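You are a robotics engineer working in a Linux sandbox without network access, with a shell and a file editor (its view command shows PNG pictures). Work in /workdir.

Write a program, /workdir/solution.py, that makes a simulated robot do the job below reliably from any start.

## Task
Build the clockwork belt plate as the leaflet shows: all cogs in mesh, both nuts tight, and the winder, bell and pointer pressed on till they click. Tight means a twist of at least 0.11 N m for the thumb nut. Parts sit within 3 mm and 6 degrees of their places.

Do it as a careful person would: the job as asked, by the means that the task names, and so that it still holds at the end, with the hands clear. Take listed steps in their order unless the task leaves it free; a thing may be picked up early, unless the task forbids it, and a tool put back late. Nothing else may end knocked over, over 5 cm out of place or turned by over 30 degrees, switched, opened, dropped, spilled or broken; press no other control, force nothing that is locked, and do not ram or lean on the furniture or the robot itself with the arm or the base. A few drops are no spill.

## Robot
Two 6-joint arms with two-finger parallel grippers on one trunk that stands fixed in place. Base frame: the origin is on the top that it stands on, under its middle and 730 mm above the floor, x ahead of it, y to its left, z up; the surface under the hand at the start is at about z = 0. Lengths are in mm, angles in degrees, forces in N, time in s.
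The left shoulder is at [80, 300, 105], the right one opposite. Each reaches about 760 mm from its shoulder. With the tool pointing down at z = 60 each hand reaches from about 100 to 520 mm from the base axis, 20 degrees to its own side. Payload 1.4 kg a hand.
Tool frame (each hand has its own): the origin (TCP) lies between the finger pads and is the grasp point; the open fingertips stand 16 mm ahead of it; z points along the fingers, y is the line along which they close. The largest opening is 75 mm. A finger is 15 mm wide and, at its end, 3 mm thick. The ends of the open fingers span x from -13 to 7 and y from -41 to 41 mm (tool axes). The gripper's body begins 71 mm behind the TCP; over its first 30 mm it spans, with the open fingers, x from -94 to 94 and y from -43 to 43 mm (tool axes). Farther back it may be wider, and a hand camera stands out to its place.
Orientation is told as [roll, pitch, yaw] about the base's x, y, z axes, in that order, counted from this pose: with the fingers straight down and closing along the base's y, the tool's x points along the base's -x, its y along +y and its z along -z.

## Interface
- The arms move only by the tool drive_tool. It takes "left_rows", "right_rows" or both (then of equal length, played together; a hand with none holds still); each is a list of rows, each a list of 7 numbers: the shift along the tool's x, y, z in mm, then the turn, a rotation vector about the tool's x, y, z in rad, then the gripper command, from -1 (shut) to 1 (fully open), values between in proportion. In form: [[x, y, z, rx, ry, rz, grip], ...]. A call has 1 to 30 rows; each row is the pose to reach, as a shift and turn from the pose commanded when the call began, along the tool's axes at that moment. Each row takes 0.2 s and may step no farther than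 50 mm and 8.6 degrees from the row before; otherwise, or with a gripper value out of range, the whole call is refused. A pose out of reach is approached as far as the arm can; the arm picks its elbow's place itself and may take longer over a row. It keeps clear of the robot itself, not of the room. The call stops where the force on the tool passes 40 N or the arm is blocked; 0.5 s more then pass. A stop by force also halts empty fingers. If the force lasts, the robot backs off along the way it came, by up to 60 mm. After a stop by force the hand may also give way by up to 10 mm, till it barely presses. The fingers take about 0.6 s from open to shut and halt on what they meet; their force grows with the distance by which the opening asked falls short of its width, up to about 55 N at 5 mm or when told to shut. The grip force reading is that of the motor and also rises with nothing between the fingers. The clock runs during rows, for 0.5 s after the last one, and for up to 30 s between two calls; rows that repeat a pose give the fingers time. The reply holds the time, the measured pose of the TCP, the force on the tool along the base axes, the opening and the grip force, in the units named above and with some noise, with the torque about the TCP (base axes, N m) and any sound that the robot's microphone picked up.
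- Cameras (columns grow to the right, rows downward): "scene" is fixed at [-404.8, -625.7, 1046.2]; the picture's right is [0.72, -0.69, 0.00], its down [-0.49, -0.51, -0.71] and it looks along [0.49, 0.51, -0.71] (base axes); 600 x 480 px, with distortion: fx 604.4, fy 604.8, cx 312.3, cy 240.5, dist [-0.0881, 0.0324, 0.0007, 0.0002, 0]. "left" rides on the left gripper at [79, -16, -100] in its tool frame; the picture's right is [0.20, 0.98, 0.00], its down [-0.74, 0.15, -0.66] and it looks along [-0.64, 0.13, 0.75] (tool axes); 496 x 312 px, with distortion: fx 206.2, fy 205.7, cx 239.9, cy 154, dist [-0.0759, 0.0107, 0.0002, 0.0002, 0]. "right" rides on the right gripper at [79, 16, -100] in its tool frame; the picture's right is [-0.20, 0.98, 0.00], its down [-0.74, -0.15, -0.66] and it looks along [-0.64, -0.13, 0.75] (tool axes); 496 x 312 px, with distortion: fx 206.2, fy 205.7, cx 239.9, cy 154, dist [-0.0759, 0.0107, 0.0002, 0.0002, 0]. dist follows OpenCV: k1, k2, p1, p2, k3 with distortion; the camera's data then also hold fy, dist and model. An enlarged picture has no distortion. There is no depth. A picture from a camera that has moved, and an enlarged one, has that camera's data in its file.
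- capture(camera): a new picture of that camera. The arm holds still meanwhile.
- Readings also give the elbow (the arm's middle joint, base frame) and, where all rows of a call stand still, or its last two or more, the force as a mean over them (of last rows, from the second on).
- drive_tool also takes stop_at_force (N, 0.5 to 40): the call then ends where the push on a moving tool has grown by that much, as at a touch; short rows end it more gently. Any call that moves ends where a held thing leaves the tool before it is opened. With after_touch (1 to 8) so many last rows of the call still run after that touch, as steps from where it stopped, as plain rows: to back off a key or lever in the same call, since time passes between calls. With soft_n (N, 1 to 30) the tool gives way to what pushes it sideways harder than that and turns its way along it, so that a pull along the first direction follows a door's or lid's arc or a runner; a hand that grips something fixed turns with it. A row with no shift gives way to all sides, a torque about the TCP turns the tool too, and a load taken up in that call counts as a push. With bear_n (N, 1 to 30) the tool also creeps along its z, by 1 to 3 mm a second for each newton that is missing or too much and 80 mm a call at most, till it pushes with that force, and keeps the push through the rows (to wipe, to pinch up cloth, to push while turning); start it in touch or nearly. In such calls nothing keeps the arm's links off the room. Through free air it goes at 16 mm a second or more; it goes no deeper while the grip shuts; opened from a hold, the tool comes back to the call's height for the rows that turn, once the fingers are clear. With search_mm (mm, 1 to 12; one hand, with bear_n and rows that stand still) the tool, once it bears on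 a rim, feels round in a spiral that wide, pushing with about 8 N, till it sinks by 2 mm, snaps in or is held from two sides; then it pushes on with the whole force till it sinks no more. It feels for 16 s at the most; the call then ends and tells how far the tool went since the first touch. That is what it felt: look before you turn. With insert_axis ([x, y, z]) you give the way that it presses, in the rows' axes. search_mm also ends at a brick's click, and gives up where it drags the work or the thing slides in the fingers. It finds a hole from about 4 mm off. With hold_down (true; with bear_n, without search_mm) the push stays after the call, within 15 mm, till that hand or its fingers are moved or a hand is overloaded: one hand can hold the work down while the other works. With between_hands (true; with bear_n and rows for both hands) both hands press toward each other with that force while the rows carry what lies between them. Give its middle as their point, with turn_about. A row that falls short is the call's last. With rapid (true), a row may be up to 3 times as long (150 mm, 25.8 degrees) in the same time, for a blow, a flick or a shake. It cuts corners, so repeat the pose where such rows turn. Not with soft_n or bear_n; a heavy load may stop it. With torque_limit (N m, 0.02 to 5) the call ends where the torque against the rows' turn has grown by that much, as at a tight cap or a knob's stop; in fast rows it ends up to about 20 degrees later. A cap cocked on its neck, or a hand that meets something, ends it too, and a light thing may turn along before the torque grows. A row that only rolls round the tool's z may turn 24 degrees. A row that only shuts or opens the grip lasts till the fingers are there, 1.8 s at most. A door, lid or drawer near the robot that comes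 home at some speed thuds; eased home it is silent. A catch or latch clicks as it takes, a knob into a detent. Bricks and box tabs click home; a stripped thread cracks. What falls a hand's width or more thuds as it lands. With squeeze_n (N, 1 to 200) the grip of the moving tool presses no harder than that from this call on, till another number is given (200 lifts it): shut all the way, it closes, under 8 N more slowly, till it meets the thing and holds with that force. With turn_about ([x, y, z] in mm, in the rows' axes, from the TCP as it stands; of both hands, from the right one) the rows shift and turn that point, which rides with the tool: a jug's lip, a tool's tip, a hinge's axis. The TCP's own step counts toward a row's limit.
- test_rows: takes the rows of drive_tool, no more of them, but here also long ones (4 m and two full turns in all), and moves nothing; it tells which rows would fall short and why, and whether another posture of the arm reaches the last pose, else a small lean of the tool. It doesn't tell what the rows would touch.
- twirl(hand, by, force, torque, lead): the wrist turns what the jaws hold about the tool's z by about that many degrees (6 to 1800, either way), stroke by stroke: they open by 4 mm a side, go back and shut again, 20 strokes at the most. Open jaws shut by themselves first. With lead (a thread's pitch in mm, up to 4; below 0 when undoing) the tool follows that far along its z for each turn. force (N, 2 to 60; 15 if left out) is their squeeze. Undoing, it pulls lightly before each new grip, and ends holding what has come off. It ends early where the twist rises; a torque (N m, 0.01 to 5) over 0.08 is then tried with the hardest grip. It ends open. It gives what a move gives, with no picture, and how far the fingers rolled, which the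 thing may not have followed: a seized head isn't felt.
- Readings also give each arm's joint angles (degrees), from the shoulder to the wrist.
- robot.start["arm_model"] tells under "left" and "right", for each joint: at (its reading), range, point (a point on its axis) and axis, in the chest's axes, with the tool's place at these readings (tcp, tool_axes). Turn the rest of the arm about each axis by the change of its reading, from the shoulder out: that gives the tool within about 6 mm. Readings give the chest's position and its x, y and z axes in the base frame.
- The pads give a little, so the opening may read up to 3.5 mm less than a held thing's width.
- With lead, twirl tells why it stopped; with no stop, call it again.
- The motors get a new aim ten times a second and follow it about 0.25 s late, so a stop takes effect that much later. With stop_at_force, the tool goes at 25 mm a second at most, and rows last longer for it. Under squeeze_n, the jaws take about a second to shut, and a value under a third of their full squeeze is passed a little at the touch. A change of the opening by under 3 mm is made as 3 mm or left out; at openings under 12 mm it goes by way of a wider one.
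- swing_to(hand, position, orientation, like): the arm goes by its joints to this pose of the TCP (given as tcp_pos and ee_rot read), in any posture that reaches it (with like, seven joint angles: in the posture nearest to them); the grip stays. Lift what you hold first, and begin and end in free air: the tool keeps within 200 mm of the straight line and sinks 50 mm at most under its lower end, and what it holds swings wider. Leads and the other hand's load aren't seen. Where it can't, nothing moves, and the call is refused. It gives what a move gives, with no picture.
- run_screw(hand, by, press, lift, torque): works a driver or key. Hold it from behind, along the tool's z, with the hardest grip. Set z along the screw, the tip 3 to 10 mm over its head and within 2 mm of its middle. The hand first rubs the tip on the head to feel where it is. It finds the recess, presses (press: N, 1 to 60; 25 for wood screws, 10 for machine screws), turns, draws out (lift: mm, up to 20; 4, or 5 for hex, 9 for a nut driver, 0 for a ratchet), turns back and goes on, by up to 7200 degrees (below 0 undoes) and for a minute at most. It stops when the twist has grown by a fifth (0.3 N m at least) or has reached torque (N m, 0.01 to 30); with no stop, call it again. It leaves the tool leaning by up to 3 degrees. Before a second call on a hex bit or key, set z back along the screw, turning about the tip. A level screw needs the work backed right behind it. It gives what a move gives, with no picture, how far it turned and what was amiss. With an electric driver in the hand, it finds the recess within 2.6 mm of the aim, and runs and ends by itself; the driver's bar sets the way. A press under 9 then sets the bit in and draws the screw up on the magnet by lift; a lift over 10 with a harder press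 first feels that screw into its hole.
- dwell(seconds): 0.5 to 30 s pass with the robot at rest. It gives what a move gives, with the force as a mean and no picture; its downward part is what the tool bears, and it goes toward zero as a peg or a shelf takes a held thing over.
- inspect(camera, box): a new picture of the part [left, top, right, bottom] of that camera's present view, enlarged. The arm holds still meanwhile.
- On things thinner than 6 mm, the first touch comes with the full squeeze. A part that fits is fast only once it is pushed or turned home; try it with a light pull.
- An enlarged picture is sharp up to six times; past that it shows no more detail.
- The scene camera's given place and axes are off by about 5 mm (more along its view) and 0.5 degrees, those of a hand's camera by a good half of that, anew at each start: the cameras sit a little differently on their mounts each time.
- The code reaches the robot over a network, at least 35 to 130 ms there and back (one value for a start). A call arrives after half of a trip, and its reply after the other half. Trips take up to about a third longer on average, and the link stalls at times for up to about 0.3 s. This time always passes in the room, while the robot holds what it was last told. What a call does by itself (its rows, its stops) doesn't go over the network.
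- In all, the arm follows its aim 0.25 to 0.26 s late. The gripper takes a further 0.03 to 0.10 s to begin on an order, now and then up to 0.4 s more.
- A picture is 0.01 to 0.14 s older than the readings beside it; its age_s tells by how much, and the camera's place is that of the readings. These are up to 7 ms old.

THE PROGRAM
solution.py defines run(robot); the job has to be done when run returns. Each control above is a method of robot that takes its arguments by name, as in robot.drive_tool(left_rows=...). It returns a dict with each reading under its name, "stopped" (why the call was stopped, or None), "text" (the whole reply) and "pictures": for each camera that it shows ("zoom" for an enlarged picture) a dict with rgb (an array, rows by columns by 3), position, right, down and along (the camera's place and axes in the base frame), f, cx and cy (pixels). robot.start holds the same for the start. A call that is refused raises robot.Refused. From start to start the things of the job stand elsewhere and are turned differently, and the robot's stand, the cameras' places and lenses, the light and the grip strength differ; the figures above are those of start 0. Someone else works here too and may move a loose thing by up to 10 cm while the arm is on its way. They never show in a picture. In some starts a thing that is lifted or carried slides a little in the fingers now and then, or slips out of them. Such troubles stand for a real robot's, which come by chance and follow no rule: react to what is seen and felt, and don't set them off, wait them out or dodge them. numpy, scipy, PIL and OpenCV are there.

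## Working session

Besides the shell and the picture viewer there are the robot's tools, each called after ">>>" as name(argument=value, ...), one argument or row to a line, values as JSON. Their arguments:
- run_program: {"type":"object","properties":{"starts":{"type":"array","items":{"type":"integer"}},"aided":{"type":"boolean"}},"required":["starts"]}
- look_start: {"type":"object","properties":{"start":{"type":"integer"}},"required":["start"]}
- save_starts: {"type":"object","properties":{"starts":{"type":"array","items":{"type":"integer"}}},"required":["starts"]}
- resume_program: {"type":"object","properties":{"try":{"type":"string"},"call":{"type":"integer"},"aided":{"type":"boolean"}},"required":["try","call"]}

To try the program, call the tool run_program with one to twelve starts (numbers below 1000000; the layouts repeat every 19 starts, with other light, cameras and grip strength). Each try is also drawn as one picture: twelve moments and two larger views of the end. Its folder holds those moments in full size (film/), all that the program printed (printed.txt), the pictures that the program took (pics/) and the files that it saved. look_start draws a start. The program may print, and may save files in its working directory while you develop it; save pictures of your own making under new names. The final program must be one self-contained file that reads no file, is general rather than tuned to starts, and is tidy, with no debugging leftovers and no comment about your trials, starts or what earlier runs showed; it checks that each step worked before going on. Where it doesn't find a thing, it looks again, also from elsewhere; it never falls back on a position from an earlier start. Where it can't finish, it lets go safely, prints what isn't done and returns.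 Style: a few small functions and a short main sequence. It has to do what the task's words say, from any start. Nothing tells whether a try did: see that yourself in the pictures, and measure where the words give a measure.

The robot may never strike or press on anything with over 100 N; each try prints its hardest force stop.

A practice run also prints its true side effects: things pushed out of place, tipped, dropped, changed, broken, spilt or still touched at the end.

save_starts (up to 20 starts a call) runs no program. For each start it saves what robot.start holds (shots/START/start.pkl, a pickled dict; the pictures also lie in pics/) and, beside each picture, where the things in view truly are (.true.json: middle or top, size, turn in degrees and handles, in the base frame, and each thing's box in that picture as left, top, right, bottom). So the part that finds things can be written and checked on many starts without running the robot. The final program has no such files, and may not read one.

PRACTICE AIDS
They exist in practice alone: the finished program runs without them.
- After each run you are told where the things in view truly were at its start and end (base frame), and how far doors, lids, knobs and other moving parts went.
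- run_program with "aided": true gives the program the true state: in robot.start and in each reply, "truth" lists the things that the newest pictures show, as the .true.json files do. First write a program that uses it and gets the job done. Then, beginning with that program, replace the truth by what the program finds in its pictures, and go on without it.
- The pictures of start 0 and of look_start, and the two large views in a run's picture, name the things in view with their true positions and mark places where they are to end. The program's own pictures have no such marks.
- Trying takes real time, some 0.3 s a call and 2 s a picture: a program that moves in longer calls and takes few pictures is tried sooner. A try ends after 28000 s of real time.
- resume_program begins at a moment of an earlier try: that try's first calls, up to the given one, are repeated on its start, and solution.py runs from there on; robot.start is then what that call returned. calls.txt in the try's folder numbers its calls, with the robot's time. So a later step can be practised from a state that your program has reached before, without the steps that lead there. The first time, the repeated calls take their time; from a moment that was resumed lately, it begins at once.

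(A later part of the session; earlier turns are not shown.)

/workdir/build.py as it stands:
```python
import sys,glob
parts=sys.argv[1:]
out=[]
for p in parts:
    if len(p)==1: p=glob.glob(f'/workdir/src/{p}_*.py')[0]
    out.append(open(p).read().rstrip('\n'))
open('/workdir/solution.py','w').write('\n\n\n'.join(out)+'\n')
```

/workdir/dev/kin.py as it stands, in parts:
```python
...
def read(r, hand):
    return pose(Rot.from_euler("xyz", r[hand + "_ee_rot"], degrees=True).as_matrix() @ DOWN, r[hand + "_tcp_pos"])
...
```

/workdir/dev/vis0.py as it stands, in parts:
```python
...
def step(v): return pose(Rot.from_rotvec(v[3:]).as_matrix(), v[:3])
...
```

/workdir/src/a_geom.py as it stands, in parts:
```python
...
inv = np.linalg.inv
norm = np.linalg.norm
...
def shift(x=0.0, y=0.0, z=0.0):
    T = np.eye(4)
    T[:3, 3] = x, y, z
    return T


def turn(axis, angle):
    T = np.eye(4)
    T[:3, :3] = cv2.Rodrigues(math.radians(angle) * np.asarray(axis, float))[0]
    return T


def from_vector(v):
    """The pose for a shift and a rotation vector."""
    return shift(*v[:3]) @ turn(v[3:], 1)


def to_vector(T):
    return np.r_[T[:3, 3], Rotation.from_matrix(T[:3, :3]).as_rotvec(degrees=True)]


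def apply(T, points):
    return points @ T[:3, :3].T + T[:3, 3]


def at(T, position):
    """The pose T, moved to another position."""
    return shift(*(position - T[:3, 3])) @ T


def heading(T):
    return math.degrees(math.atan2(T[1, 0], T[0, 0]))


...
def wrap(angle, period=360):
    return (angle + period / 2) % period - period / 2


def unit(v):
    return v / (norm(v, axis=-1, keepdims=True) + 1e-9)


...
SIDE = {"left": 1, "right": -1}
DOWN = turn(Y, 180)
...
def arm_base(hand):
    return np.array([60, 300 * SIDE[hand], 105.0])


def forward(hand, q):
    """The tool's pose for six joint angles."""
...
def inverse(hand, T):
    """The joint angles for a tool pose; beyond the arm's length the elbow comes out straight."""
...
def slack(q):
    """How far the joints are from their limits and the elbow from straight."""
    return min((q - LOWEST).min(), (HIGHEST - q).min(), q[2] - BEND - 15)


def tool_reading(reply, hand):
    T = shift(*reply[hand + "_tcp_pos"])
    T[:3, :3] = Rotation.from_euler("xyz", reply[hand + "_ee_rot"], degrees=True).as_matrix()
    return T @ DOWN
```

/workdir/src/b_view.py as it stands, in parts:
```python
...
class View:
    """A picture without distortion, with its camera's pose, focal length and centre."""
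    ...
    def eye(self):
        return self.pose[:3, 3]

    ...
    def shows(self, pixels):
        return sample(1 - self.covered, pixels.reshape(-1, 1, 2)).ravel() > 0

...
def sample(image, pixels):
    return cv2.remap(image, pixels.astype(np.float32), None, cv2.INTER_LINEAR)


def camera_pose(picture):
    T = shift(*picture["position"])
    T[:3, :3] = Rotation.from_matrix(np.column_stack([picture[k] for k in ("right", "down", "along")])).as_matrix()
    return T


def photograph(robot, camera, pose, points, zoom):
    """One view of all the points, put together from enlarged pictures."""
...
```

View /workdir/view/a.png

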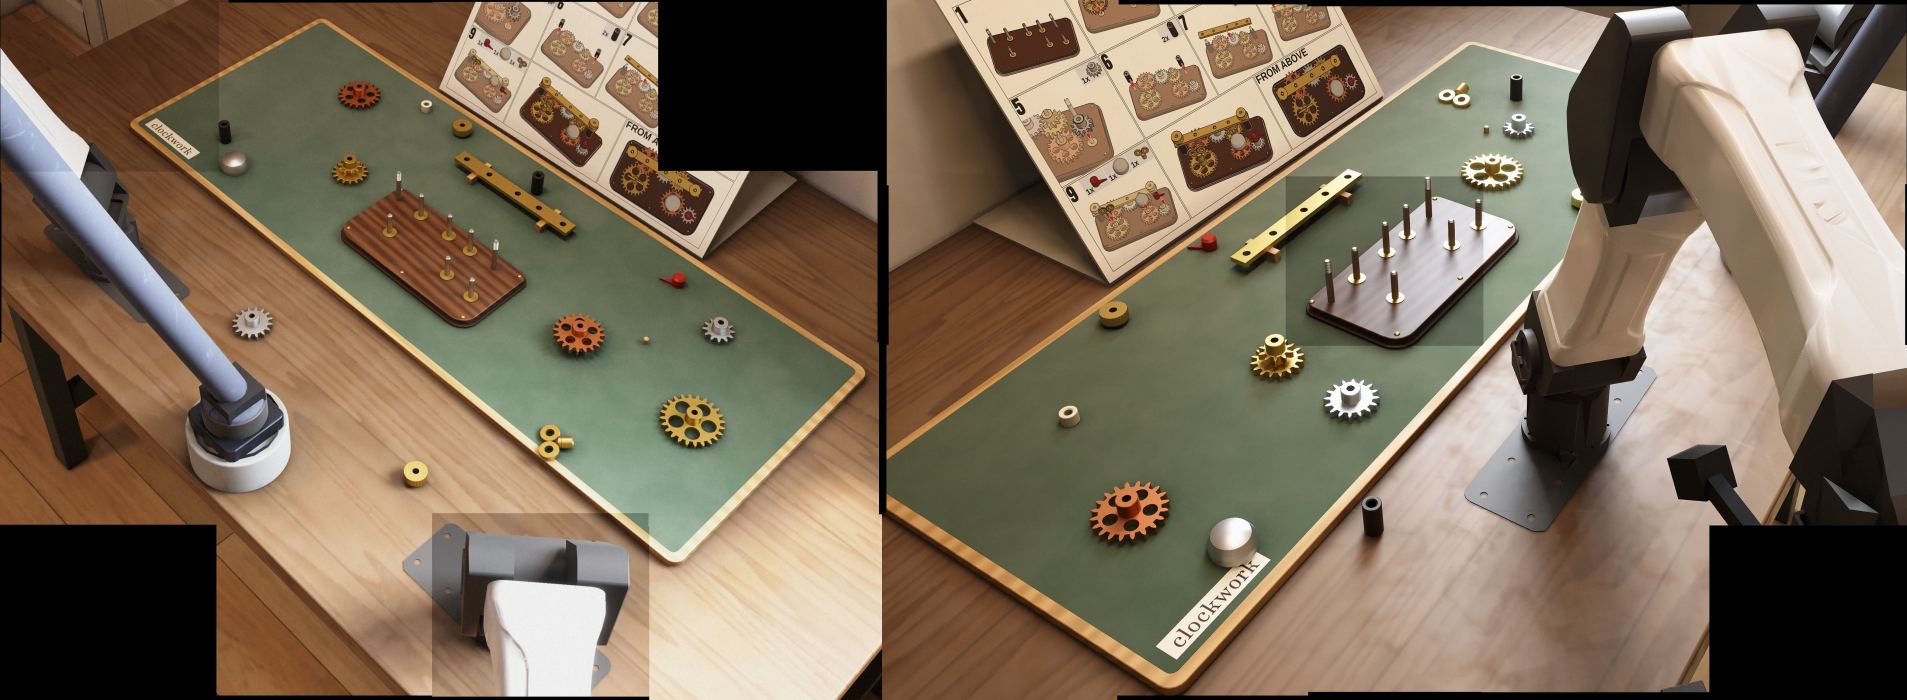

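```bash
cd /workdir && cat > src/c_shape.py <<'E'
# ---------------------------------------------------------------- shapes

class Shape:
    """A thing's sharp edges and its round bodies, which have outlines and hide what is behind them."""

    def __init__(self, edges=(), bodies=()):
        self.edges = np.vstack([np.zeros((0, 6)), *edges])  # rows of point and direction
        self.bodies = list(bodies)  # (frame at the foot, lower radius, upper radius, height, smooth)

    def __add__(self, other):
        return Shape([self.edges, other.edges], self.bodies + other.bodies)

    def placed(self, T):
        return Shape([move_edges(T, self.edges)], [(T @ frame, *rest) for frame, *rest in self.bodies])

    def seen_from(self, eye):
        edges = [self.edges]
        for frame, r0, r1, height, smooth in self.bodies:
            x, y, z = apply(inv(frame), eye)
            sine = (r0 + (r1 - r0) * z / height) / (math.hypot(x, y) + 1e-9)
            if smooth and height > 2 and abs(sine) < 1:
                for a in math.atan2(y, x) + np.array([1, -1]) * math.acos(sine):
                    ends = [(r * math.cos(a), r * math.sin(a), h) for r, h in ((r0, 0), (r1, height))]
                    edges.append(move_edges(frame, path(ends)))
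        edges = np.vstack(edges)
        return edges[~self.hides(edges[:, :3], eye)]

    def hides(self, points, eye):
        hidden = np.zeros(len(points), bool)
        for frame, r0, r1, height, _ in self.bodies:
            start = apply(inv(frame), points)
            ray = apply(inv(frame), eye) - start
            ends = np.sort(([0.05, height - 0.05] - start[:, 2:]) / ray[:, 2:], axis=1).clip(0, 1)
            nearest = -(start * ray)[:, :2].sum(axis=1) / (ray[:, :2] ** 2).sum(axis=1)
            inside = start + nearest.clip(*ends.T)[:, None] * ray
            radius = r0 + (r1 - r0) * inside[:, 2] / height
            hidden |= (ends[:, 1] > ends[:, 0]) & (norm(inside[:, :2], axis=1) < radius - 0.05)
        return hidden


def move_edges(T, edges):
    return np.hstack([apply(T, edges[:, :3]), edges[:, 3:] @ T[:3, :3].T])


def path(corners, spacing=1.2):
    edges = []
    for a, b in itertools.pairwise(np.array(corners, float)):
        count = max(1, round(norm(b - a) / spacing))
        edges += [np.r_[a + (b - a) * (k + 0.5) / count, unit(b - a)] for k in range(count)]
    return np.array(edges)


def circle(radius, z):
    a = np.linspace(0, 2 * np.pi, 12 + 4 * int(radius), endpoint=False)
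    return np.column_stack([radius * np.cos(a), radius * np.sin(a), z + 0 * a, -np.sin(a), np.cos(a), 0 * a])


def body(r0, z0, r1, z1, smooth=True):
    return shift(z=z0), r0, r1, z1 - z0, smooth


def sleeve(radius, bottom, top, bore=None):
    rims = [circle(radius, bottom), circle(radius, top)] + ([circle(bore, top)] if bore else [])
    return Shape(rims, [body(radius, bottom, radius, top)])


def match_poses(view, centre, reach, trials, grain=0.6):
    """Slides each trial (shape, pose) over the level within reach; gives the best (score, pose) of each."""
    grain = max(grain, view.grain(centre))
    drawings = []
    for shape, pose in trials:
        edges = move_edges(pose, shape.seen_from(apply(inv(pose), view.eye)))
        flat = []
        for points in edges[:, :3], edges[:, :3] + 0.01 * edges[:, 3:]:
            rays = points - view.eye
            flat.append((view.eye + rays * (centre[2] - view.eye[2]) / rays[:, 2:] - centre)[:, :2] / grain)
        drawings.append((flat[0].round().astype(int), (unit(flat[1] - flat[0]) @ [1, 1j]) ** 2))
    steps = int(reach / grain)
    half = min(400, steps + max(abs(spots).max() for spots, _ in drawings) + 3)
    size = cv2.getOptimalDFTSize(2 * half)
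    field = np.fft.fft2(edge_directions(view, centre - [half * grain, half * grain, 0], grain, size))
    results = []
    for (_, pose), (spots, directions) in zip(trials, drawings):
        template = np.zeros((size, size), np.complex64)
        np.add.at(template, tuple(spots.T[::-1] % size), directions / len(spots))
        scores = np.fft.ifft2(field * np.fft.fft2(template).conj()).real
        scores = scores[half - steps:half + steps + 1, half - steps:half + steps + 1]
        row, column = np.unravel_index(scores.argmax(), scores.shape)
        results.append((scores[row, column], shift((column - steps) * grain, (row - steps) * grain) @ pose))
    return results


def edge_directions(view, corner, grain, size):
    """The view, laid flat on a level, as complex numbers that hold twice the angle of its edges."""
    grid = np.dstack([*np.mgrid[:2 * size, :2 * size][::-1], np.zeros((2 * size, 2 * size))])
    pixels = view.pixels(corner + grid * grain / 2 - [grain / 4, grain / 4, 0])
    image = cv2.resize(sample(view.smooth, pixels), (size, size), interpolation=cv2.INTER_AREA)
    shown = cv2.erode(sample(1 - view.covered, pixels[::2, ::2]), np.ones((5, 5)))
    slope = (cv2.Sobel(image, -1, 0, 1) - 1j * cv2.Sobel(image, -1, 1, 0)) / 8
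    field = shown * (slope ** 2).sum(axis=2) / ((abs(slope) ** 2).sum(axis=2) + 0.25 ** 2)
    return cv2.GaussianBlur(np.dstack([field.real, field.imag]), (0, 0), 1.0) @ np.array([1, 1j], np.complex64)


def projected(view, shape, pose):
    """The edge points of a shape that the view shows, their pixels and the edges' normals there."""
    edges = move_edges(pose, shape.seen_from(apply(inv(pose), view.eye)))
    pixels = view.pixels(edges[:, :3])
    normals = unit(view.pixels(edges[:, :3] + 0.01 * edges[:, 3:]) - pixels)[:, ::-1] * [1, -1]
    shown = view.shows(pixels + 3 * normals) & view.shows(pixels - 3 * normals)
    return edges[shown, :3], pixels[shown], normals[shown]


def agreement(view, shape, pose):
    """For each edge point that is shown: 1 if the view has such an edge there, about 0 if not."""
    _, pixels, normals = projected(view, shape, pose)
    if len(pixels) < 12:
        return np.zeros(1)
    steps = np.stack([normals, normals[:, ::-1] * [1, -1]], axis=1)
    slopes = sample(view.smooth, pixels[:, None] + steps) - sample(view.smooth, pixels[:, None] - steps)
    across, along = (slopes ** 2).sum(axis=2).T
    return (across - along) / (across + along + 0.5 ** 2)


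def refine(view, shape, guess, doubt, reaches=(1.6, 1.0, 0.6, 0.5)):
    """Fits a pose to the view's edges; doubt is that of the guess, in shift and turn along the world's axes."""
    change, pose = np.zeros(6), guess
    for reach in reaches:
        points, pixels, normals = projected(view, shape, pose)
        if len(points) < 12:
            break
        grain = view.grain(points.mean(axis=0))
        window = max(1.5, reach / grain)
        offsets, strengths = view.edges(pixels, normals, round(window))
        across = np.column_stack([((view.pixels(points + 0.01 * axis) - pixels) * normals).sum(axis=1) / 0.01
                                  for axis in (X, Y, Z)])
        slopes = np.hstack([across, np.radians(np.cross(points - pose[:3, 3], across))])
        wanted, prior = offsets + slopes @ change, np.diag(1 / np.square(doubt))
        trust = np.minimum(strengths / 0.5, 1) ** 2 * (grain / (0.06 + grain / 5)) ** 2 * min(1, 30 / len(points))
        for _ in range(4):
            weights = trust / (1 + ((wanted - slopes @ change) / (0.5 * window)) ** 2) ** 2
            change = np.linalg.solve(slopes.T * weights @ slopes + prior, slopes.T * weights @ wanted)
        pose = at(turn(change[3:], 1) @ guess, guess[:3, 3] + change[:3])
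    return pose
E
cat > dev/lib.py <<'E'
import glob,pickle,sys,time,json
def load(letters):
    g={}
    for p in letters:
        for f in glob.glob(f'/workdir/src/{p}_*.py'): exec(compile(open(f).read(),f,'exec'),g)
    return g
globals().update({k:v for k,v in load('abcdefghijk').items() if not k.startswith('__')})
np.set_printoptions(precision=2,suppress=True,linewidth=200)
def picview(p,pose=None): return View(np.maximum(p['rgb'],1),camera_pose(p) if pose is None else pose,p['f'],np.array([p['cx'],p['cy']]))
def overlay(v,items,size=400,margin=15,box=None):
    U=[projected(v,s,T)[1] for s,T in items]; A=np.vstack(U+[v.pixels(T[:3,3])[None] for s,T in items])
    c=(A.min(0)+A.max(0))/2; h=np.ptp(A,axis=0).max()/2+margin; k=size/2/h
    M=np.array([[k,0,size/2-k*c[0]],[0,k,size/2-k*c[1]]])
    im=cv2.warpAffine(v.rgb[:,:,::-1].copy(),M,(size,size),flags=cv2.INTER_CUBIC)
    for u,col in zip(U,itertools.cycle([(255,255,0),(255,0,255),(0,255,0)])):
        for p in u@M[:,:2].T+M[:,2]: cv2.circle(im,tuple(int(x) for x in np.round(p*16)),14,col,-1,cv2.LINE_AA,4)
    return im
def sheet(ims,cols,name='/workdir/view/a.png'):
    ims=list(ims)
    while len(ims)%cols: ims.append(0*ims[0])
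    cv2.imwrite(name,np.vstack([np.hstack(ims[i:i+cols]) for i in range(0,len(ims),cols)]))
def label(im,t):
    cv2.putText(im,t,(3,14),0,.45,(0,0,0),3); cv2.putText(im,t,(3,14),0,.45,(255,255,255),1); return im
def bundle(views,poses,make,par,free,doubt,reaches=(1.2,.8,.5,.4,.4,.4),sig=1.):
    par=dict(par); g0=list(poses); poses=list(poses); ch=np.zeros((len(poses),6))
    for reach in reaches:
        Js,rs,Ws,wins=[],[],[],[]
        sh=make(**par)
        alts=[make(**{**par,f:par[f]+1e-3}) for f in free]
        for i,(v,T) in enumerate(zip(views,poses)):
            P,u,n=projected(v,sh,T); gr=v.grain(T[:3,3]); win=max(1.5,reach/gr)
            o,s=v.edges(u,n,round(win)); J=np.zeros((len(P),len(free)+6*len(poses)))
            for k,a in enumerate(alts):
                u2=projected(v,a,T)[1]; j=norm(u[:,None]-u2[None],axis=2).argmin(1); d=((u2[j]-u)*n).sum(1)/1e-3
                J[:,k]=np.where(abs(d)<30/gr,d,0)
            ac=np.column_stack([((v.pixels(P+.01*a)-u)*n).sum(1)/.01 for a in(X,Y,Z)])
            S=np.hstack([ac,np.radians(np.cross(P-T[:3,3],ac))]); J[:,len(free)+6*i:][:,:6]=S
            Js.append(J); rs.append(o+S@ch[i]); Ws.append(np.minimum(s/.5,1)**2*4); wins.append(0*o+win)
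        J=np.vstack(Js); r,W,win=map(np.concatenate,(rs,Ws,wins)); x=np.r_[np.zeros(len(free)),ch.ravel()]
        pr=np.diag(1/np.square(np.r_[[sig]*len(free),np.tile(doubt,len(poses))]))
        for it in range(5):
            w=W/(1+((r-J@x)/(.5*win))**2)**2; x=np.linalg.solve(J.T*w@J+pr,J.T*w@r)
        for k,f in enumerate(free): par[f]+=x[k]
        ch=x[len(free):].reshape(-1,6); poses=[at(turn(c[3:],1)@G,G[:3,3]+c[:3]) for c,G in zip(ch,g0)]
    print({k:round(float(v),2) for k,v in par.items()},'rms %.2f'%np.sqrt((w*(r-J@x)**2).sum()/w.sum()),[round(float(agreement(v,make(**par),T).mean()),2) for v,T in zip(views,poses)])
    return par,poses
E
cat > dev/dims.py <<'E'
from lib import *
def wheel(n,z0,z1,root=3.1,tip=2.2,w0=1.55,w1=1.45,w2=.55):
    r=1.25*n
    flank=np.array([(r-root+.3,w0,z1),(r-.3,w1,z1),(r+tip,w2,z1)])
    tooth=np.vstack([path(flank,1.6),path(flank*[1,-1,1],1.6),path([flank[2],flank[2]*[1,-1,1]]),move_edges(turn(Z,180/n),path([(r-root,-1.2,z1),(r-root,1.2,z1)]))])
    return Shape([move_edges(turn(Z,360*k/n),tooth) for k in range(n)],[body(r-root,z0,r-root,z1,False)])
def cog(n,z1,top):
    return (lambda hub,bore,h,**k: wheel(n,z1-6,z1,**k)+sleeve(hub,z1,h,bore)),dict(hub=8,bore=3.25,h=top,root=3.1,tip=2.2,w0=1.55,w1=1.45,w2=.55),360/n
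def pointer(r,h0,r1,h,tl,tw,tz,tz0):
    return sleeve(r,0,h0)+Shape([circle(r1,h),path([(r,tw,tz),(tl,.3,tz)]),path([(r,-tw,tz),(tl,-.3,tz)])],[body(r,h0,r1,h)])
def winder(r,h,ro,ri,cz,cy,t):
    s=sleeve(r,0,h)
    for k in(1,-1): s+=(sleeve(ro,-t,t,ri)+Shape([circle(ri,-t)])).placed(shift(k*cy,0,cz)@turn(X,90))
    return s
M={'large gold cog':cog(24,6,18),'copper double cog':cog(20,16,26),'single copper cog':cog(20,6,18),'middle silver cog':cog(16,6,16),'small silver cog':cog(12,6,18),
'gold double cog':(lambda hub,bore,h,ph,z,**k: wheel(16,0,6)+(wheel(10,10,z,**k)+sleeve(hub,z,h,bore)).placed(turn(Z,ph)),dict(hub=8,bore=3.25,h=26,ph=0,z=16,root=3.1,tip=2.2,w0=1.55,w1=1.45,w2=.55),180),
'cream collar':(lambda r,h,b:sleeve(r,0,h,b),dict(r=7,h=10,b=3.7),1),
'black pillar':(lambda r,h,b:sleeve(r,0,h,b),dict(r=7,h=28,b=3.7),1),
'thumb nut':(lambda r,h,b,z:sleeve(r,z,h,b),dict(r=11.7,h=13,b=3.1,z=3),1),
'silver bell':(lambda r,z0,r1,z1:Shape([circle(r,0),circle(r1,z1)],[body(r,0,r,z0),body(r,z0,r1,z1)]),dict(r=17,z0=6,r1=14,z1=14),1),
'red pointer':(pointer,dict(r=7,h0=11,r1=5,h=13,tl=21,tw=2.2,tz=3,tz0=0),360),
'butterfly winder':(winder,dict(r=6,h=11,ro=10,ri=4.5,cz=23,cy=9.7,t=2),360)}
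if __name__=='__main__':
  D=[pickle.load(open(f'/workdir/runs/006_start{s}/log.pkl','rb')) for s in(9,6,16)]
  ims=[]
  for name,(make,par,per) in M.items():
    views,poses=[],[]
    for d in D:
        for t,o,p in d['pics']:
            if t['name']==name:
                v=picview(p); c=np.array([*t['centre'][:2],t['foot_top_z'][0]]); sh=make(**par)
                base=shift(z=6)@turn(X,102)@shift(z=-11) if 'winder' in name else np.eye(4)
                res=match_poses(v,c+[0,0,10],22,[(sh,shift(*c)@turn(Z,a)@base) for a in np.arange(0,per,4)])
                s,T=max(res,key=lambda x:x[0]); views.append(v); poses.append(T)
                print('  %.2f'%s,(T[:3,3]-c),round(wrap(heading(T)-t['yaw'],per)),end='')
    print('\n',name)
    par,poses=bundle(views,poses,make,par,[k for k in par],[3,3,.3,*([3,3] if 'winder' in name else [.3,.3]),10])
    ims+=[overlay(v,[(make(**par),T)],300,8) for v,T in zip(views[:2],poses)]
  sheet(ims,6)
E
cd dev && time python3 dims.py
```

```text
  0.58 [1.8 8.4 0. ] -2  0.44 [0.6 3.6 0. ] -3  0.60 [8.4 3.6 0. ] -3
 large gold cog
{'hub': 8.01, 'bore': 3.09, 'h': 17.84, 'root': 2.85, 'tip': 2.35, 'w0': 1.73, 'w1': 1.79, 'w2': 0.61} rms 0.29 [0.93, 0.79, 0.93]
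  0.63 [0.6 7.2 0. ] 1  0.60 [1.2 3.  0. ] 0  0.61 [9.  3.6 0. ] 1
 copper double cog
{'hub': 7.98, 'bore': 3.12, 'h': 26.19, 'root': 2.94, 'tip': 2.32, 'w0': 1.67, 'w1': 1.7, 'w2': 0.51} rms 0.32 [0.95, 0.79, 0.91]
  0.57 [-2.4 15.6  0. ] -9  0.66 [9.  1.2 0. ] 8
 single copper cog
{'hub': 8.0, 'bore': 3.1, 'h': 18.01, 'root': 2.95, 'tip': 2.24, 'w0': 1.74, 'w1': 1.71, 'w2': 0.57} rms 0.31 [0.85, 0.92]
  0.57 [-1.8 13.2  0. ] -10  0.63 [1.8 3.  0. ] -11  0.68 [9.  1.8 0. ] -10
 middle silver cog
{'hub': 7.89, 'bore': 3.16, 'h': 16.59, 'root': 3.18, 'tip': 1.95, 'w0': 1.6, 'w1': 1.44, 'w2': 0.46} rms 0.29 [0.82, 0.93, 0.94]
  0.58 [2.4 6.6 0. ] 13  0.61 [0.6 4.2 0. ] -14  0.69 [9.  4.2 0. ] -15
 small silver cog
{'hub': 7.99, 'bore': 3.09, 'h': 18.04, 'root': 3.1, 'tip': 2.03, 'w0': 1.62, 'w1': 1.49, 'w2': 0.48} rms 0.31 [0.86, 0.86, 0.96]
  0.54 [-0.6 13.2  0. ] 0  0.60 [2.4 2.4 0. ] 0  0.60 [8.4 1.8 0. ] 0
 gold double cog
{'hub': 7.6, 'bore': 3.14, 'h': 26.59, 'ph': 0.06, 'z': 15.88, 'root': 3.24, 'tip': 1.95, 'w0': 1.52, 'w1': 1.31, 'w2': 0.32} rms 0.32 [0.83, 0.85, 0.89]
  0.81 [ 0.6 13.8  0. ] 0  0.82 [2.4 2.4 0. ] 0  0.87 [8.4 3.  0. ] 0
 cream collar
{'r': 7.06, 'h': 9.07, 'b': 3.09} rms 0.25 [0.96, 0.95, 0.97]
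  0.79 [ 0.6 16.2  0. ] 0  0.77 [ 2.4 10.2  0. ] 0  0.80 [2.4 2.4 0. ] 0  0.82 [1.2 3.  0. ] 0  0.66 [8.4 2.4 0. ] 0  0.66 [8.4 2.4 0. ] 0
 black pillar
{'r': 6.95, 'h': 27.22, 'b': 3.25} rms 0.32 [0.94, 0.91, 0.93, 0.95, 0.71, 0.76]
  0.78 [ 1.8 14.4  0. ] 0  0.84 [1.2 6.  0. ] 0  0.48 [2.4 2.4 0. ] 0  0.74 [1.2 3.  0. ] 0  0.84 [9.  1.8 0. ] 0  0.86 [9.  3.6 0. ] 0
 thumb nut
{'r': 11.71, 'h': 14.29, 'b': 3.25, 'z': 5.17} rms 0.28 [0.85, 0.89, 0.57, 0.81, 0.9, 0.9]
  0.53 [-1.2 16.8  0. ] 0  0.58 [2.4 2.4 0. ] 0  0.70 [9.  1.8 0. ] 0
 silver bell
{'r': 16.87, 'z0': -3.66, 'r1': 14.05, 'z1': 14.06} rms 0.24 [0.53, 0.58, 0.73]
  0.67 [4.8 3.6 0. ] 1  0.68 [ 4.8 -3.   0. ] -3  0.80 [ 8.4 -3.   0. ] -1
 red pointer
{'r': 7.04, 'h0': 10.32, 'r1': 5.0, 'h': 12.73, 'tl': 20.01, 'tw': 2.6, 'tz': 2.03, 'tz0': 0.0} rms 0.27 [0.82, 0.81, 0.9]
  0.61 [15.92 -2.84  8.29] 3  0.71 [ 11.58 -16.43   8.29] 0  0.64 [25.7   1.28  8.29] -1
 butterfly winder
{'r': 6.03, 'h': 10.45, 'ro': 9.78, 'ri': 4.4, 'cz': 23.06, 'cy': 10.02, 't': 2.49} rms 0.32 [0.82, 0.79, 0.84]
real	0m6.754s
user	0m6.672s
sys	0m0.397s
```

View /workdir/view/a.png

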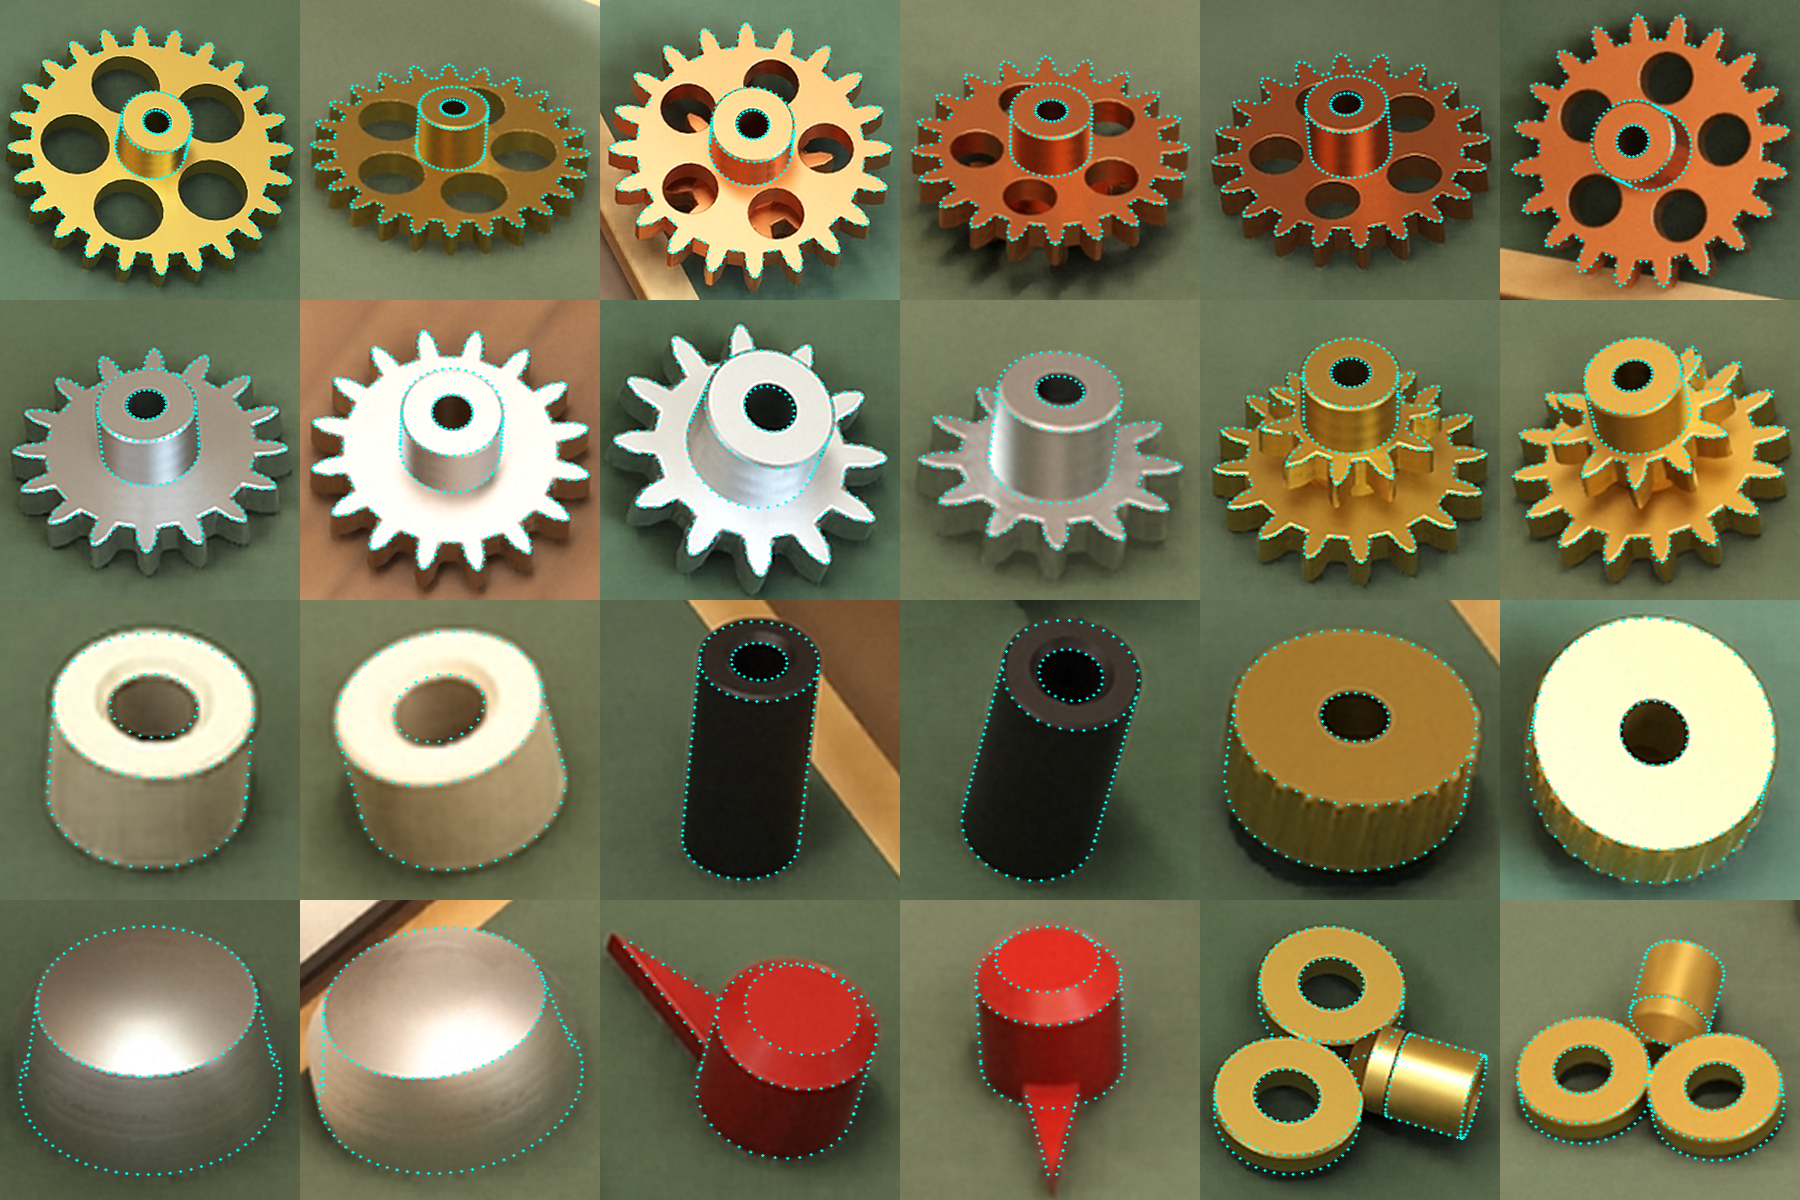

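```bash
cd /workdir && cat > src/d_kit.py <<'E'
# ---------------------------------------------------------------- the kit

BOARD_TOP = 9.0
PINS = {"left post": (31, 86.5, 63.0), "right post": (31, -65.5, 63.0),
        "back left": (31, 49.5, 52.9), "back middle": (31, 4, 52.9), "back right": (31, -29, 52.9),
        "front left": (-14.26, 54.21, 48.0), "front middle": (-13.82, -36.95, 48.0),
        "front right": (-18.05, -77.21, 48.0)}


def plate_shape():
    shape = Shape()
    for name, (x, y, top) in PINS.items():
        pin = Shape([circle(1.82, top), circle(2.98, top - 1.37)], [body(2.98, 19.8, 2.98, top - 1.37)])
        if "post" not in name:
            pin += Shape([circle(8.04, 19.8)])
        shape += pin.placed(shift(x, y))
    for x, y in (-43.0, 92.48), (-46.96, 0.39), (-44.99, -91.58), (43.05, -93.52):
        shape += Shape([circle(2.02, 19.7)]).placed(shift(x, y))
    return shape
E
cat > src/e_arm.py <<'E'
# ---------------------------------------------------------------- arms

FRICTION = np.array([0.25, 0.9, 1.0, 0.7, 0.5, 0.6])  # how far each joint trails its aim
CLOSE_ENOUGH = np.array([0.03, 0.04, 0.04, 0.08, 0.1, 0.25])


class Arm:
    """One arm. Its poses are true ones: the readings, corrected by what its camera has seen."""

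    def __init__(self, robot, hand):
        self.robot, self.hand, self.opening = robot, hand, 75.0
        self.note(robot.start)
        self.aim, self.trail = self.q, np.array([-FRICTION, FRICTION])
        self.lens = inv(tool_reading(robot.start, hand)) @ camera_pose(robot.start["pictures"][hand])
        self.sightings = []
        self.set_errors(np.zeros(15))

    def note(self, reply):
        self.reply, self.q = reply, inverse(self.hand, tool_reading(reply, self.hand))
        return reply

    def set_errors(self, errors):
        self.errors, self.offsets = errors, errors[:6]
        self.stand = shift(*errors[6:8]) @ turn(Z, errors[8])
        self.mount = self.lens @ from_vector(errors[9:])

    def pose_at(self, q):
        return self.stand @ forward(self.hand, q + self.offsets)

    def joints_for(self, pose):
        return inverse(self.hand, inv(self.stand) @ pose) - self.offsets

    @property
    def pose(self):
        return self.pose_at(self.q)

    def calibrate(self):
        """Finds the joints' and the camera's errors from where the plate and the fingers were seen."""
        def misfit(errors):
            self.set_errors(errors)
            gaps = [to_vector(inv(self.pose_at(q)) @ camera @ inv(self.mount)) / [0.7, 0.7, 0.7, 0.25, 0.25, 0.3]
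                    for q, camera in self.sightings]
            return np.concatenate([*gaps, errors / [2, 2, 2, 2, 2, 2, 8, 8, 0.7, 3, 3, 3, 0.3, 0.3, 0.3]])
        self.set_errors(least_squares(misfit, self.errors, loss="soft_l1").x)

    def send(self, aims, **options):
        """Drives through these joint aims, a row each."""
        for first in range(0, len(aims), 30):
            start = inv(forward(self.hand, self.aim))
            steps = [to_vector(start @ forward(self.hand, aim)) for aim in aims[first:first + 30]]
            rows = [np.r_[step[:3], np.radians(step[3:]), self.opening / 37.5 - 1].tolist() for step in steps]
            self.note(self.robot.drive_tool(**{self.hand + "_rows": rows}, **options))
            self.aim = aims[first:first + 30][-1]
            if self.reply["stopped"] or "reach" in self.reply["text"]:
                print(self.reply["text"])
        return self.reply

    def follow(self, route, speed=35.0, rest=1, free=True):
        """Takes the joints through a route, aiming ahead by their friction; speed is in mm a row."""
        aims, q, lead = [self.aim], self.q, self.aim - self.q
        for goal in route:
            moving = abs(goal - q) > CLOSE_ENOUGH
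            lead = np.where(moving, np.where(goal > q, self.trail[1], self.trail[0]), lead)
            came_from, q = q, np.where(moving, goal, q)
            start, end = aims[-1], q + lead
            count = row_count(self.hand, start, end, speed)
            aims += [start + (end - start) * (k + 1) / count for k in range(count)]
        self.send(aims[1:] + aims[-1:] * rest)
        if free:
            lead, moved = self.aim - self.q, self.q - came_from
            self.trail[0] = np.where((moved < -0.1) | (lead < self.trail[0]), lead, self.trail[0])
            self.trail[1] = np.where((moved > 0.1) | (lead > self.trail[1]), lead, self.trail[1])

    def sync(self):
        """Makes the commanded pose a known one."""
        T = forward(self.hand, self.q)
        angles = Rotation.from_matrix((T @ DOWN)[:3, :3]).as_euler("xyz", degrees=True)
        self.aim = self.q
        self.note(self.robot.swing_to(hand=self.hand, position=T[:3, 3].tolist(), orientation=angles.tolist()))

    def look(self, points, grain=0.25):
        """A view of the points by the hand's camera, with pixels about that wide."""
        camera = self.pose @ self.mount
        depth = apply(inv(camera), points)[:, 2].mean()
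        zoom = np.clip(depth / grain / self.robot.start["pictures"][self.hand]["f"], 1, 6)
        return photograph(self.robot, self.hand, camera, points, zoom)


def row_count(hand, start, end, speed):
    poses = [forward(hand, q) for q in np.linspace(start, end, 5)]
    steps = np.array([to_vector(inv(a) @ b) for a, b in itertools.pairwise(poses)])
    return max(1, math.ceil(4 * max(norm(steps[:, :3], axis=1).max() / speed, norm(steps[:, 3:], axis=1).max() / 7.5)))


def tool(position, yaw=0.0, lean=0.0, towards=0.0):
    """Fingers down and turned by yaw, then leaned so that they point towards that bearing."""
    return shift(*position) @ turn(apply(turn(Z, towards), -Y), lean) @ turn(Z, yaw) @ DOWN
E
cat > dev/c2.py <<'E'
import pickle
np.set_printoptions(precision=2,suppress=True,linewidth=200)
def pack(v): return (v.rgb,v.pose,v.focal,v.centre)
def bearing(a,p): d=np.array(p)-arm_base(a.hand); return math.degrees(math.atan2(d[1],d[0]))
def reachable(a,p,yaw):
    for lean in range(0,50,3):
        T=tool(p,bearing(a,p)+yaw,lean,bearing(a,p))
        if slack(a.joints_for(T))>4: return T
def run(robot):
    arms={h:Arm(robot,h) for h in SIDE}; out=dict(plate=[],parts=[],fingers=[],servo=[])
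    truth=robot.capture(camera='scene')['truth']
    pl=[t for t in truth if 'plate' in t['name']][0]['centre']; plate=shift(pl[0]+1.1,pl[1]-.5); shape=plate_shape()
    rng=np.random.default_rng(0)
    for a in arms.values():
        q=a.q; a.sync(); print('sync',a.q-q); home=a.q
        for k,(dx,dy,z,yaw,lean) in enumerate([(10,0,115,0,12),(20,20,100,60,8),(20,-20,100,-60,8),(30,0,95,20,30),(0,0,95,-20,2)]):
            p=apply(plate,np.array([dx,dy,z])); b=bearing(a,p)
            for l in range(lean,50,3):
                T=tool(p,b+yaw,l,b)
                if slack(a.joints_for(T))>4: break
            a.follow([a.joints_for(T)],rest=2)
            v=a.look(apply(plate,shape.edges[:,:3]),.4)
            R=45 if k==0 else 15
            s,T=max(match_poses(v,plate[:3,3]+[0,0,30],R,[(shape,plate@turn(Z,y)) for y in(range(-6,7,2) if k==0 else (-1,0,1))],1.0),key=lambda x:x[0])
            T=refine(v,shape,T,[10,10,10,4,4,4],(6,4,2.5,1.5,1,.7,.7))
            print(a.hand,k,'%.2f %.2f'%(s,agreement(v,shape,T).mean()),to_vector(inv(plate)@T),v.rgb.shape)
            a.sightings.append((a.q,plate@inv(T)@v.pose)); a.calibrate(); print('   ',a.errors)
            out['plate'].append((a.hand,a.q,a.aim,pack(v),T))
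            if k in(0,3):
                for w in(75,20):
                    a.opening=w; a.follow([a.q],rest=3)
                    for sg in((1,-1) if w>50 else (0,)):
                        v=a.look(apply(a.pose,np.array([[5,sg*w/2+y,z] for y in(-18,18) for z in(-20,20)])),.12)
                        out['fingers'].append((a.hand,a.reply[a.hand+'_grip_width'],a.pose,pack(v)))
                a.opening=75
        # servo test
        for k in range(4):
            p=apply(plate,np.array([rng.uniform(-15,30),rng.uniform(-70,70),90])); yaw=rng.uniform(-80,80)
            T=reachable(a,p,yaw)
            a.follow([a.joints_for(shift(z=12)@T)],rest=2)
            G=shift(*rng.normal(0,1.5,2))@T
            for it in range(7):
                if it==5: G=shift(z=-6)@G
                a.follow([a.joints_for(G)],speed=8,rest=1)
                print('servo',it,a.pose[:3,3]-G[:3,3],a.q-a.joints_for(G),a.aim-a.q)
        for t in truth:
            if any(w in t['name'] for w in('board','plate')) or (t['centre'][1]>pl[1]-60)!=(a.hand=='left'): continue
            c=np.array(t['centre']); r=min(t['size'][0]/2,50)+6
            for yaw in(-35,45):
                T=reachable(a,[c[0],c[1],t['foot_top_z'][1]+40],yaw)
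                if T is None: continue
                up=reachable(a,[*a.pose[:2,3],110],yaw); 
                a.follow([a.joints_for(x) for x in((up,reachable(a,[c[0],c[1],110],yaw),T) if yaw<0 else (T,)) if x is not None],rest=1)
                v=a.look(c+np.array([[x,y,z] for x in(-r,r) for y in(-r,r) for z in(-12,12)]),.15)
                out['parts'].append((a.hand,t,a.pose,pack(v)))
        a.follow([a.joints_for(reachable(a,[*a.pose[:2,3],120],0)),np.r_[-30,home[1:]]])
        out[a.hand]=(a.errors,a.lens)
    pickle.dump(out,open('log.pkl','wb'))
E
python3 build.py a b c d e dev/c2.py
```

```text
(no output)
```

>>> run_program(
  starts=[16],
  aided=true,
)

```text
start 16: the program ran to its end; ended at 282 s after 208 calls; force stops 0; side effects: none; picture: runs/010_start16/film.png
truly, at the start (base frame, mm): belt plate middle [317.0, 50.0, 36.0], turned -90.0 degrees; large gold cog middle [482.0, -213.0, 18.0], turned 15.0 degrees; copper double cog middle [218.0, -140.0, 22.0], turned 33.0 degrees; middle silver cog middle [265.0, 220.0, 17.0], turned 22.0 degrees; gold double cog middle [345.0, 215.0, 22.0], turned 92.0 degrees; single copper cog middle [238.0, 307.0, 18.0], turned 28.0 degrees; small silver cog middle [260.0, -221.0, 18.0], turned 79.0 degrees; cream collar middle [496.0, -20.0, 14.0], turned 176.0 degrees; bridge bar middle [455.0, 50.0, 22.0], turned -90.0 degrees; black pillar middle [507.0, 158.0, 23.0], turned -10.0 degrees; black pillar middle [499.0, 211.0, 23.0], turned 46.0 degrees; thumb nut middle [315.0, 314.0, 16.0], turned 72.0 degrees; thumb nut middle [299.0, -125.0, 16.0], turned 71.0 degrees; butterfly winder middle [276.0, -299.0, 14.0], turned -95.0 degrees; silver bell middle [383.0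, 372.0, 18.0], turned -69.0 degrees; red pointer middle [410.0, -220.0, 16.0], turned 93.0 degrees
truly, at the end (base frame, mm): belt plate middle [317.0, 50.0, 36.0], turned -90.0 degrees; large gold cog middle [482.0, -213.0, 18.0], turned 15.0 degrees; copper double cog middle [218.0, -140.0, 22.0], turned 33.0 degrees; middle silver cog middle [265.0, 220.0, 17.0], turned 22.0 degrees; gold double cog middle [345.0, 215.0, 22.0], turned 92.0 degrees; single copper cog middle [303.0, 372.0, 18.0], turned 29.0 degrees; small silver cog middle [260.0, -221.0, 18.0], turned 79.0 degrees; cream collar middle [496.0, -20.0, 14.0], turned 175.0 degrees; bridge bar middle [455.0, 50.0, 22.0], turned -90.0 degrees; black pillar middle [507.0, 158.0, 23.0], turned -10.0 degrees; black pillar middle [499.0, 211.0, 23.0], turned 46.0 degrees; thumb nut middle [315.0, 314.0, 16.0], turned 72.0 degrees; thumb nut middle [299.0, -125.0, 16.0], turned 70.0 degrees; butterfly winder middle [276.0, -299.0, 14.0], turned -95.0 degrees; silver bell middle [383.0, 372.0, 18.0], turned -69.0 degrees; red pointer middle [410.0, -220.0, 16.0], turned 93.0 degrees
 0.32  0.57 -0.6 ]
servo 4 [ 1.18 -1.52 -0.23] [-0.32 -0.08  0.18 -0.07 -0.11 -0.05] [-0.18 -1.56 -0.77  0.39 -0.61 -0.63]
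servo 5 [-0.92 -0.73 -0.92] [ 0.06  0.02  0.22  0.06  0.01 -0.08] [ 0.44  0.79  0.48 -0.63  0.65 -0.6 ]
servo 6 [ 0.37 -1.33 -0.81] [-0.11  0.07  0.12  0.08  0.1  -0.14] [-0.08  0.74 -0.9  -0.64  0.56 -0.54]
servo 0 [ 1.27 -0.59 -5.57] [-0.15  0.49  0.37 -0.32  0.02 -0.37] [ 0.07  1.61  0.1  -0.32  0.61 -0.35]
servo 1 [0.02 0.95 9.25] [ 0.04  0.22 -2.5   1.7   0.    0.3 ] [ 0.26 -1.78 -0.21 -0.03  0.63  0.56]
servo 2 [-0.3  -0.39  5.74] [ 0.02 -0.44 -0.5   0.5   0.06  0.26] [ 0.05 -1.34  0.61 -0.82  0.58 -0.61]
servo 3 [ 0.48  0.82 -1.76] [ 0.04  0.26 -0.03 -0.19  0.13 -0.16] [ 0.03  1.35  0.64 -0.64  0.5  -0.45]
servo 4 [ 0.58  0.71 -0.77] [-0.04  0.24 -0.25 -0.02 -0.05 -0.11] [ 0.06 -1.58  0.85 -0.01 -0.57 -0.5 ]
servo 5 [-1.03 -0.02 -1.89] [ 0.1   0.47 -0.46  0.5  -0.03 -0.11] [ 0.16 -2.05  1.31 -1.13 -0.58 -0.5 ]
servo 6 [-0.05  0.16  0.41] [ 0.01 -0.18  0.23 -0.17 -0.02 -0.16] [ 0.02 -1.88  1.09 -0.96 -0.59 -0.45]
servo 0 [1.63 3.04 1.15] [ 0.07  0.23 -0.66 -0.17 -0.09  0.38] [-0.46  1.12  0.93 -0.79 -0.5   0.49]
servo 1 [-3.5  -3.64 -3.97] [-0.06  0.06  0.92  0.38 -0.11  0.05] [-0.4  -1.39  0.02  0.37 -0.48 -0.55]
servo 2 [-1.38 -0.22 -3.81] [ 0.11 -0.05  0.96 -0.62  0.01  0.02] [ 0.05 -1.35 -0.95 -0.17  0.62 -0.51]
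servo 3 [ 0.63 -0.19 -0.91] [-0.05  0.1   0.04 -0.11  0.06 -0.05] [-0.35  1.02 -0.98  0.49  0.57 -0.44]
servo 4 [-0.36  0.01  0.39] [ 0.09 -0.09  0.03  0.02  0.14 -0.02] [-0.05 -1.26 -0.98  0.47  0.49 -0.48]
servo 5 [ 0.22 -0.11  2.68] [-0.02  0.03 -0.67  0.58 -0.   -0.12] [-0.32 -1.29  0.68 -0.75 -0.51 -0.37]
servo 6 [1.01 0.89 0.96] [-0.02  0.09 -0.39  0.01 -0.03 -0.12] [-0.33 -1.35  1.07 -0.76 -0.48 -0.38]
servo 0 [-0.72 -0.87 -1.21] [ 0.06 -0.27  0.77 -0.38  0.11  0.11] [ 0.44  1.25  0.3  -0.38  0.63 -0.51]
servo 1 [ 1.07 -1.67 -1.22] [-0.25 -0.11  0.47 -0.22 -0.03 -0.1 ] [-0.08  1.36 -1.21  0.39 -0.48 -0.31]
servo 2 [-0.22  0.65 -0.71] [ 0.07 -0.02  0.2  -0.25  0.   -0.07] [ 0.37  1.38 -1.4   0.64 -0.51 -0.33]
servo 3 [1.48 0.96 0.98] [-0.16  0.36 -0.89  0.34 -0.16 -0.1 ] [ 0.07  1.   -0.52  0.29 -0.35 -0.3 ]
servo 4 [1.08 2.07 0.82] [ 0.09  0.35 -0.81  0.13  0.17 -0.05] [ 0.27  0.65  1.11 -0.51  0.45 -0.36]
servo 5 [-1.04 -1.79 -5.82] [ 0.    0.66  0.3   0.18  0.01 -0.16] [ 0.07 -0.01  0.81 -0.69 -0.36 -0.25]
servo 6 [-0.05 -0.9  -5.42] [-0.05  0.63  0.23 -0.07  0.01 -0.11] [ 0.12 -0.64 -0.75 -0.62 -0.36 -0.3 ]
```

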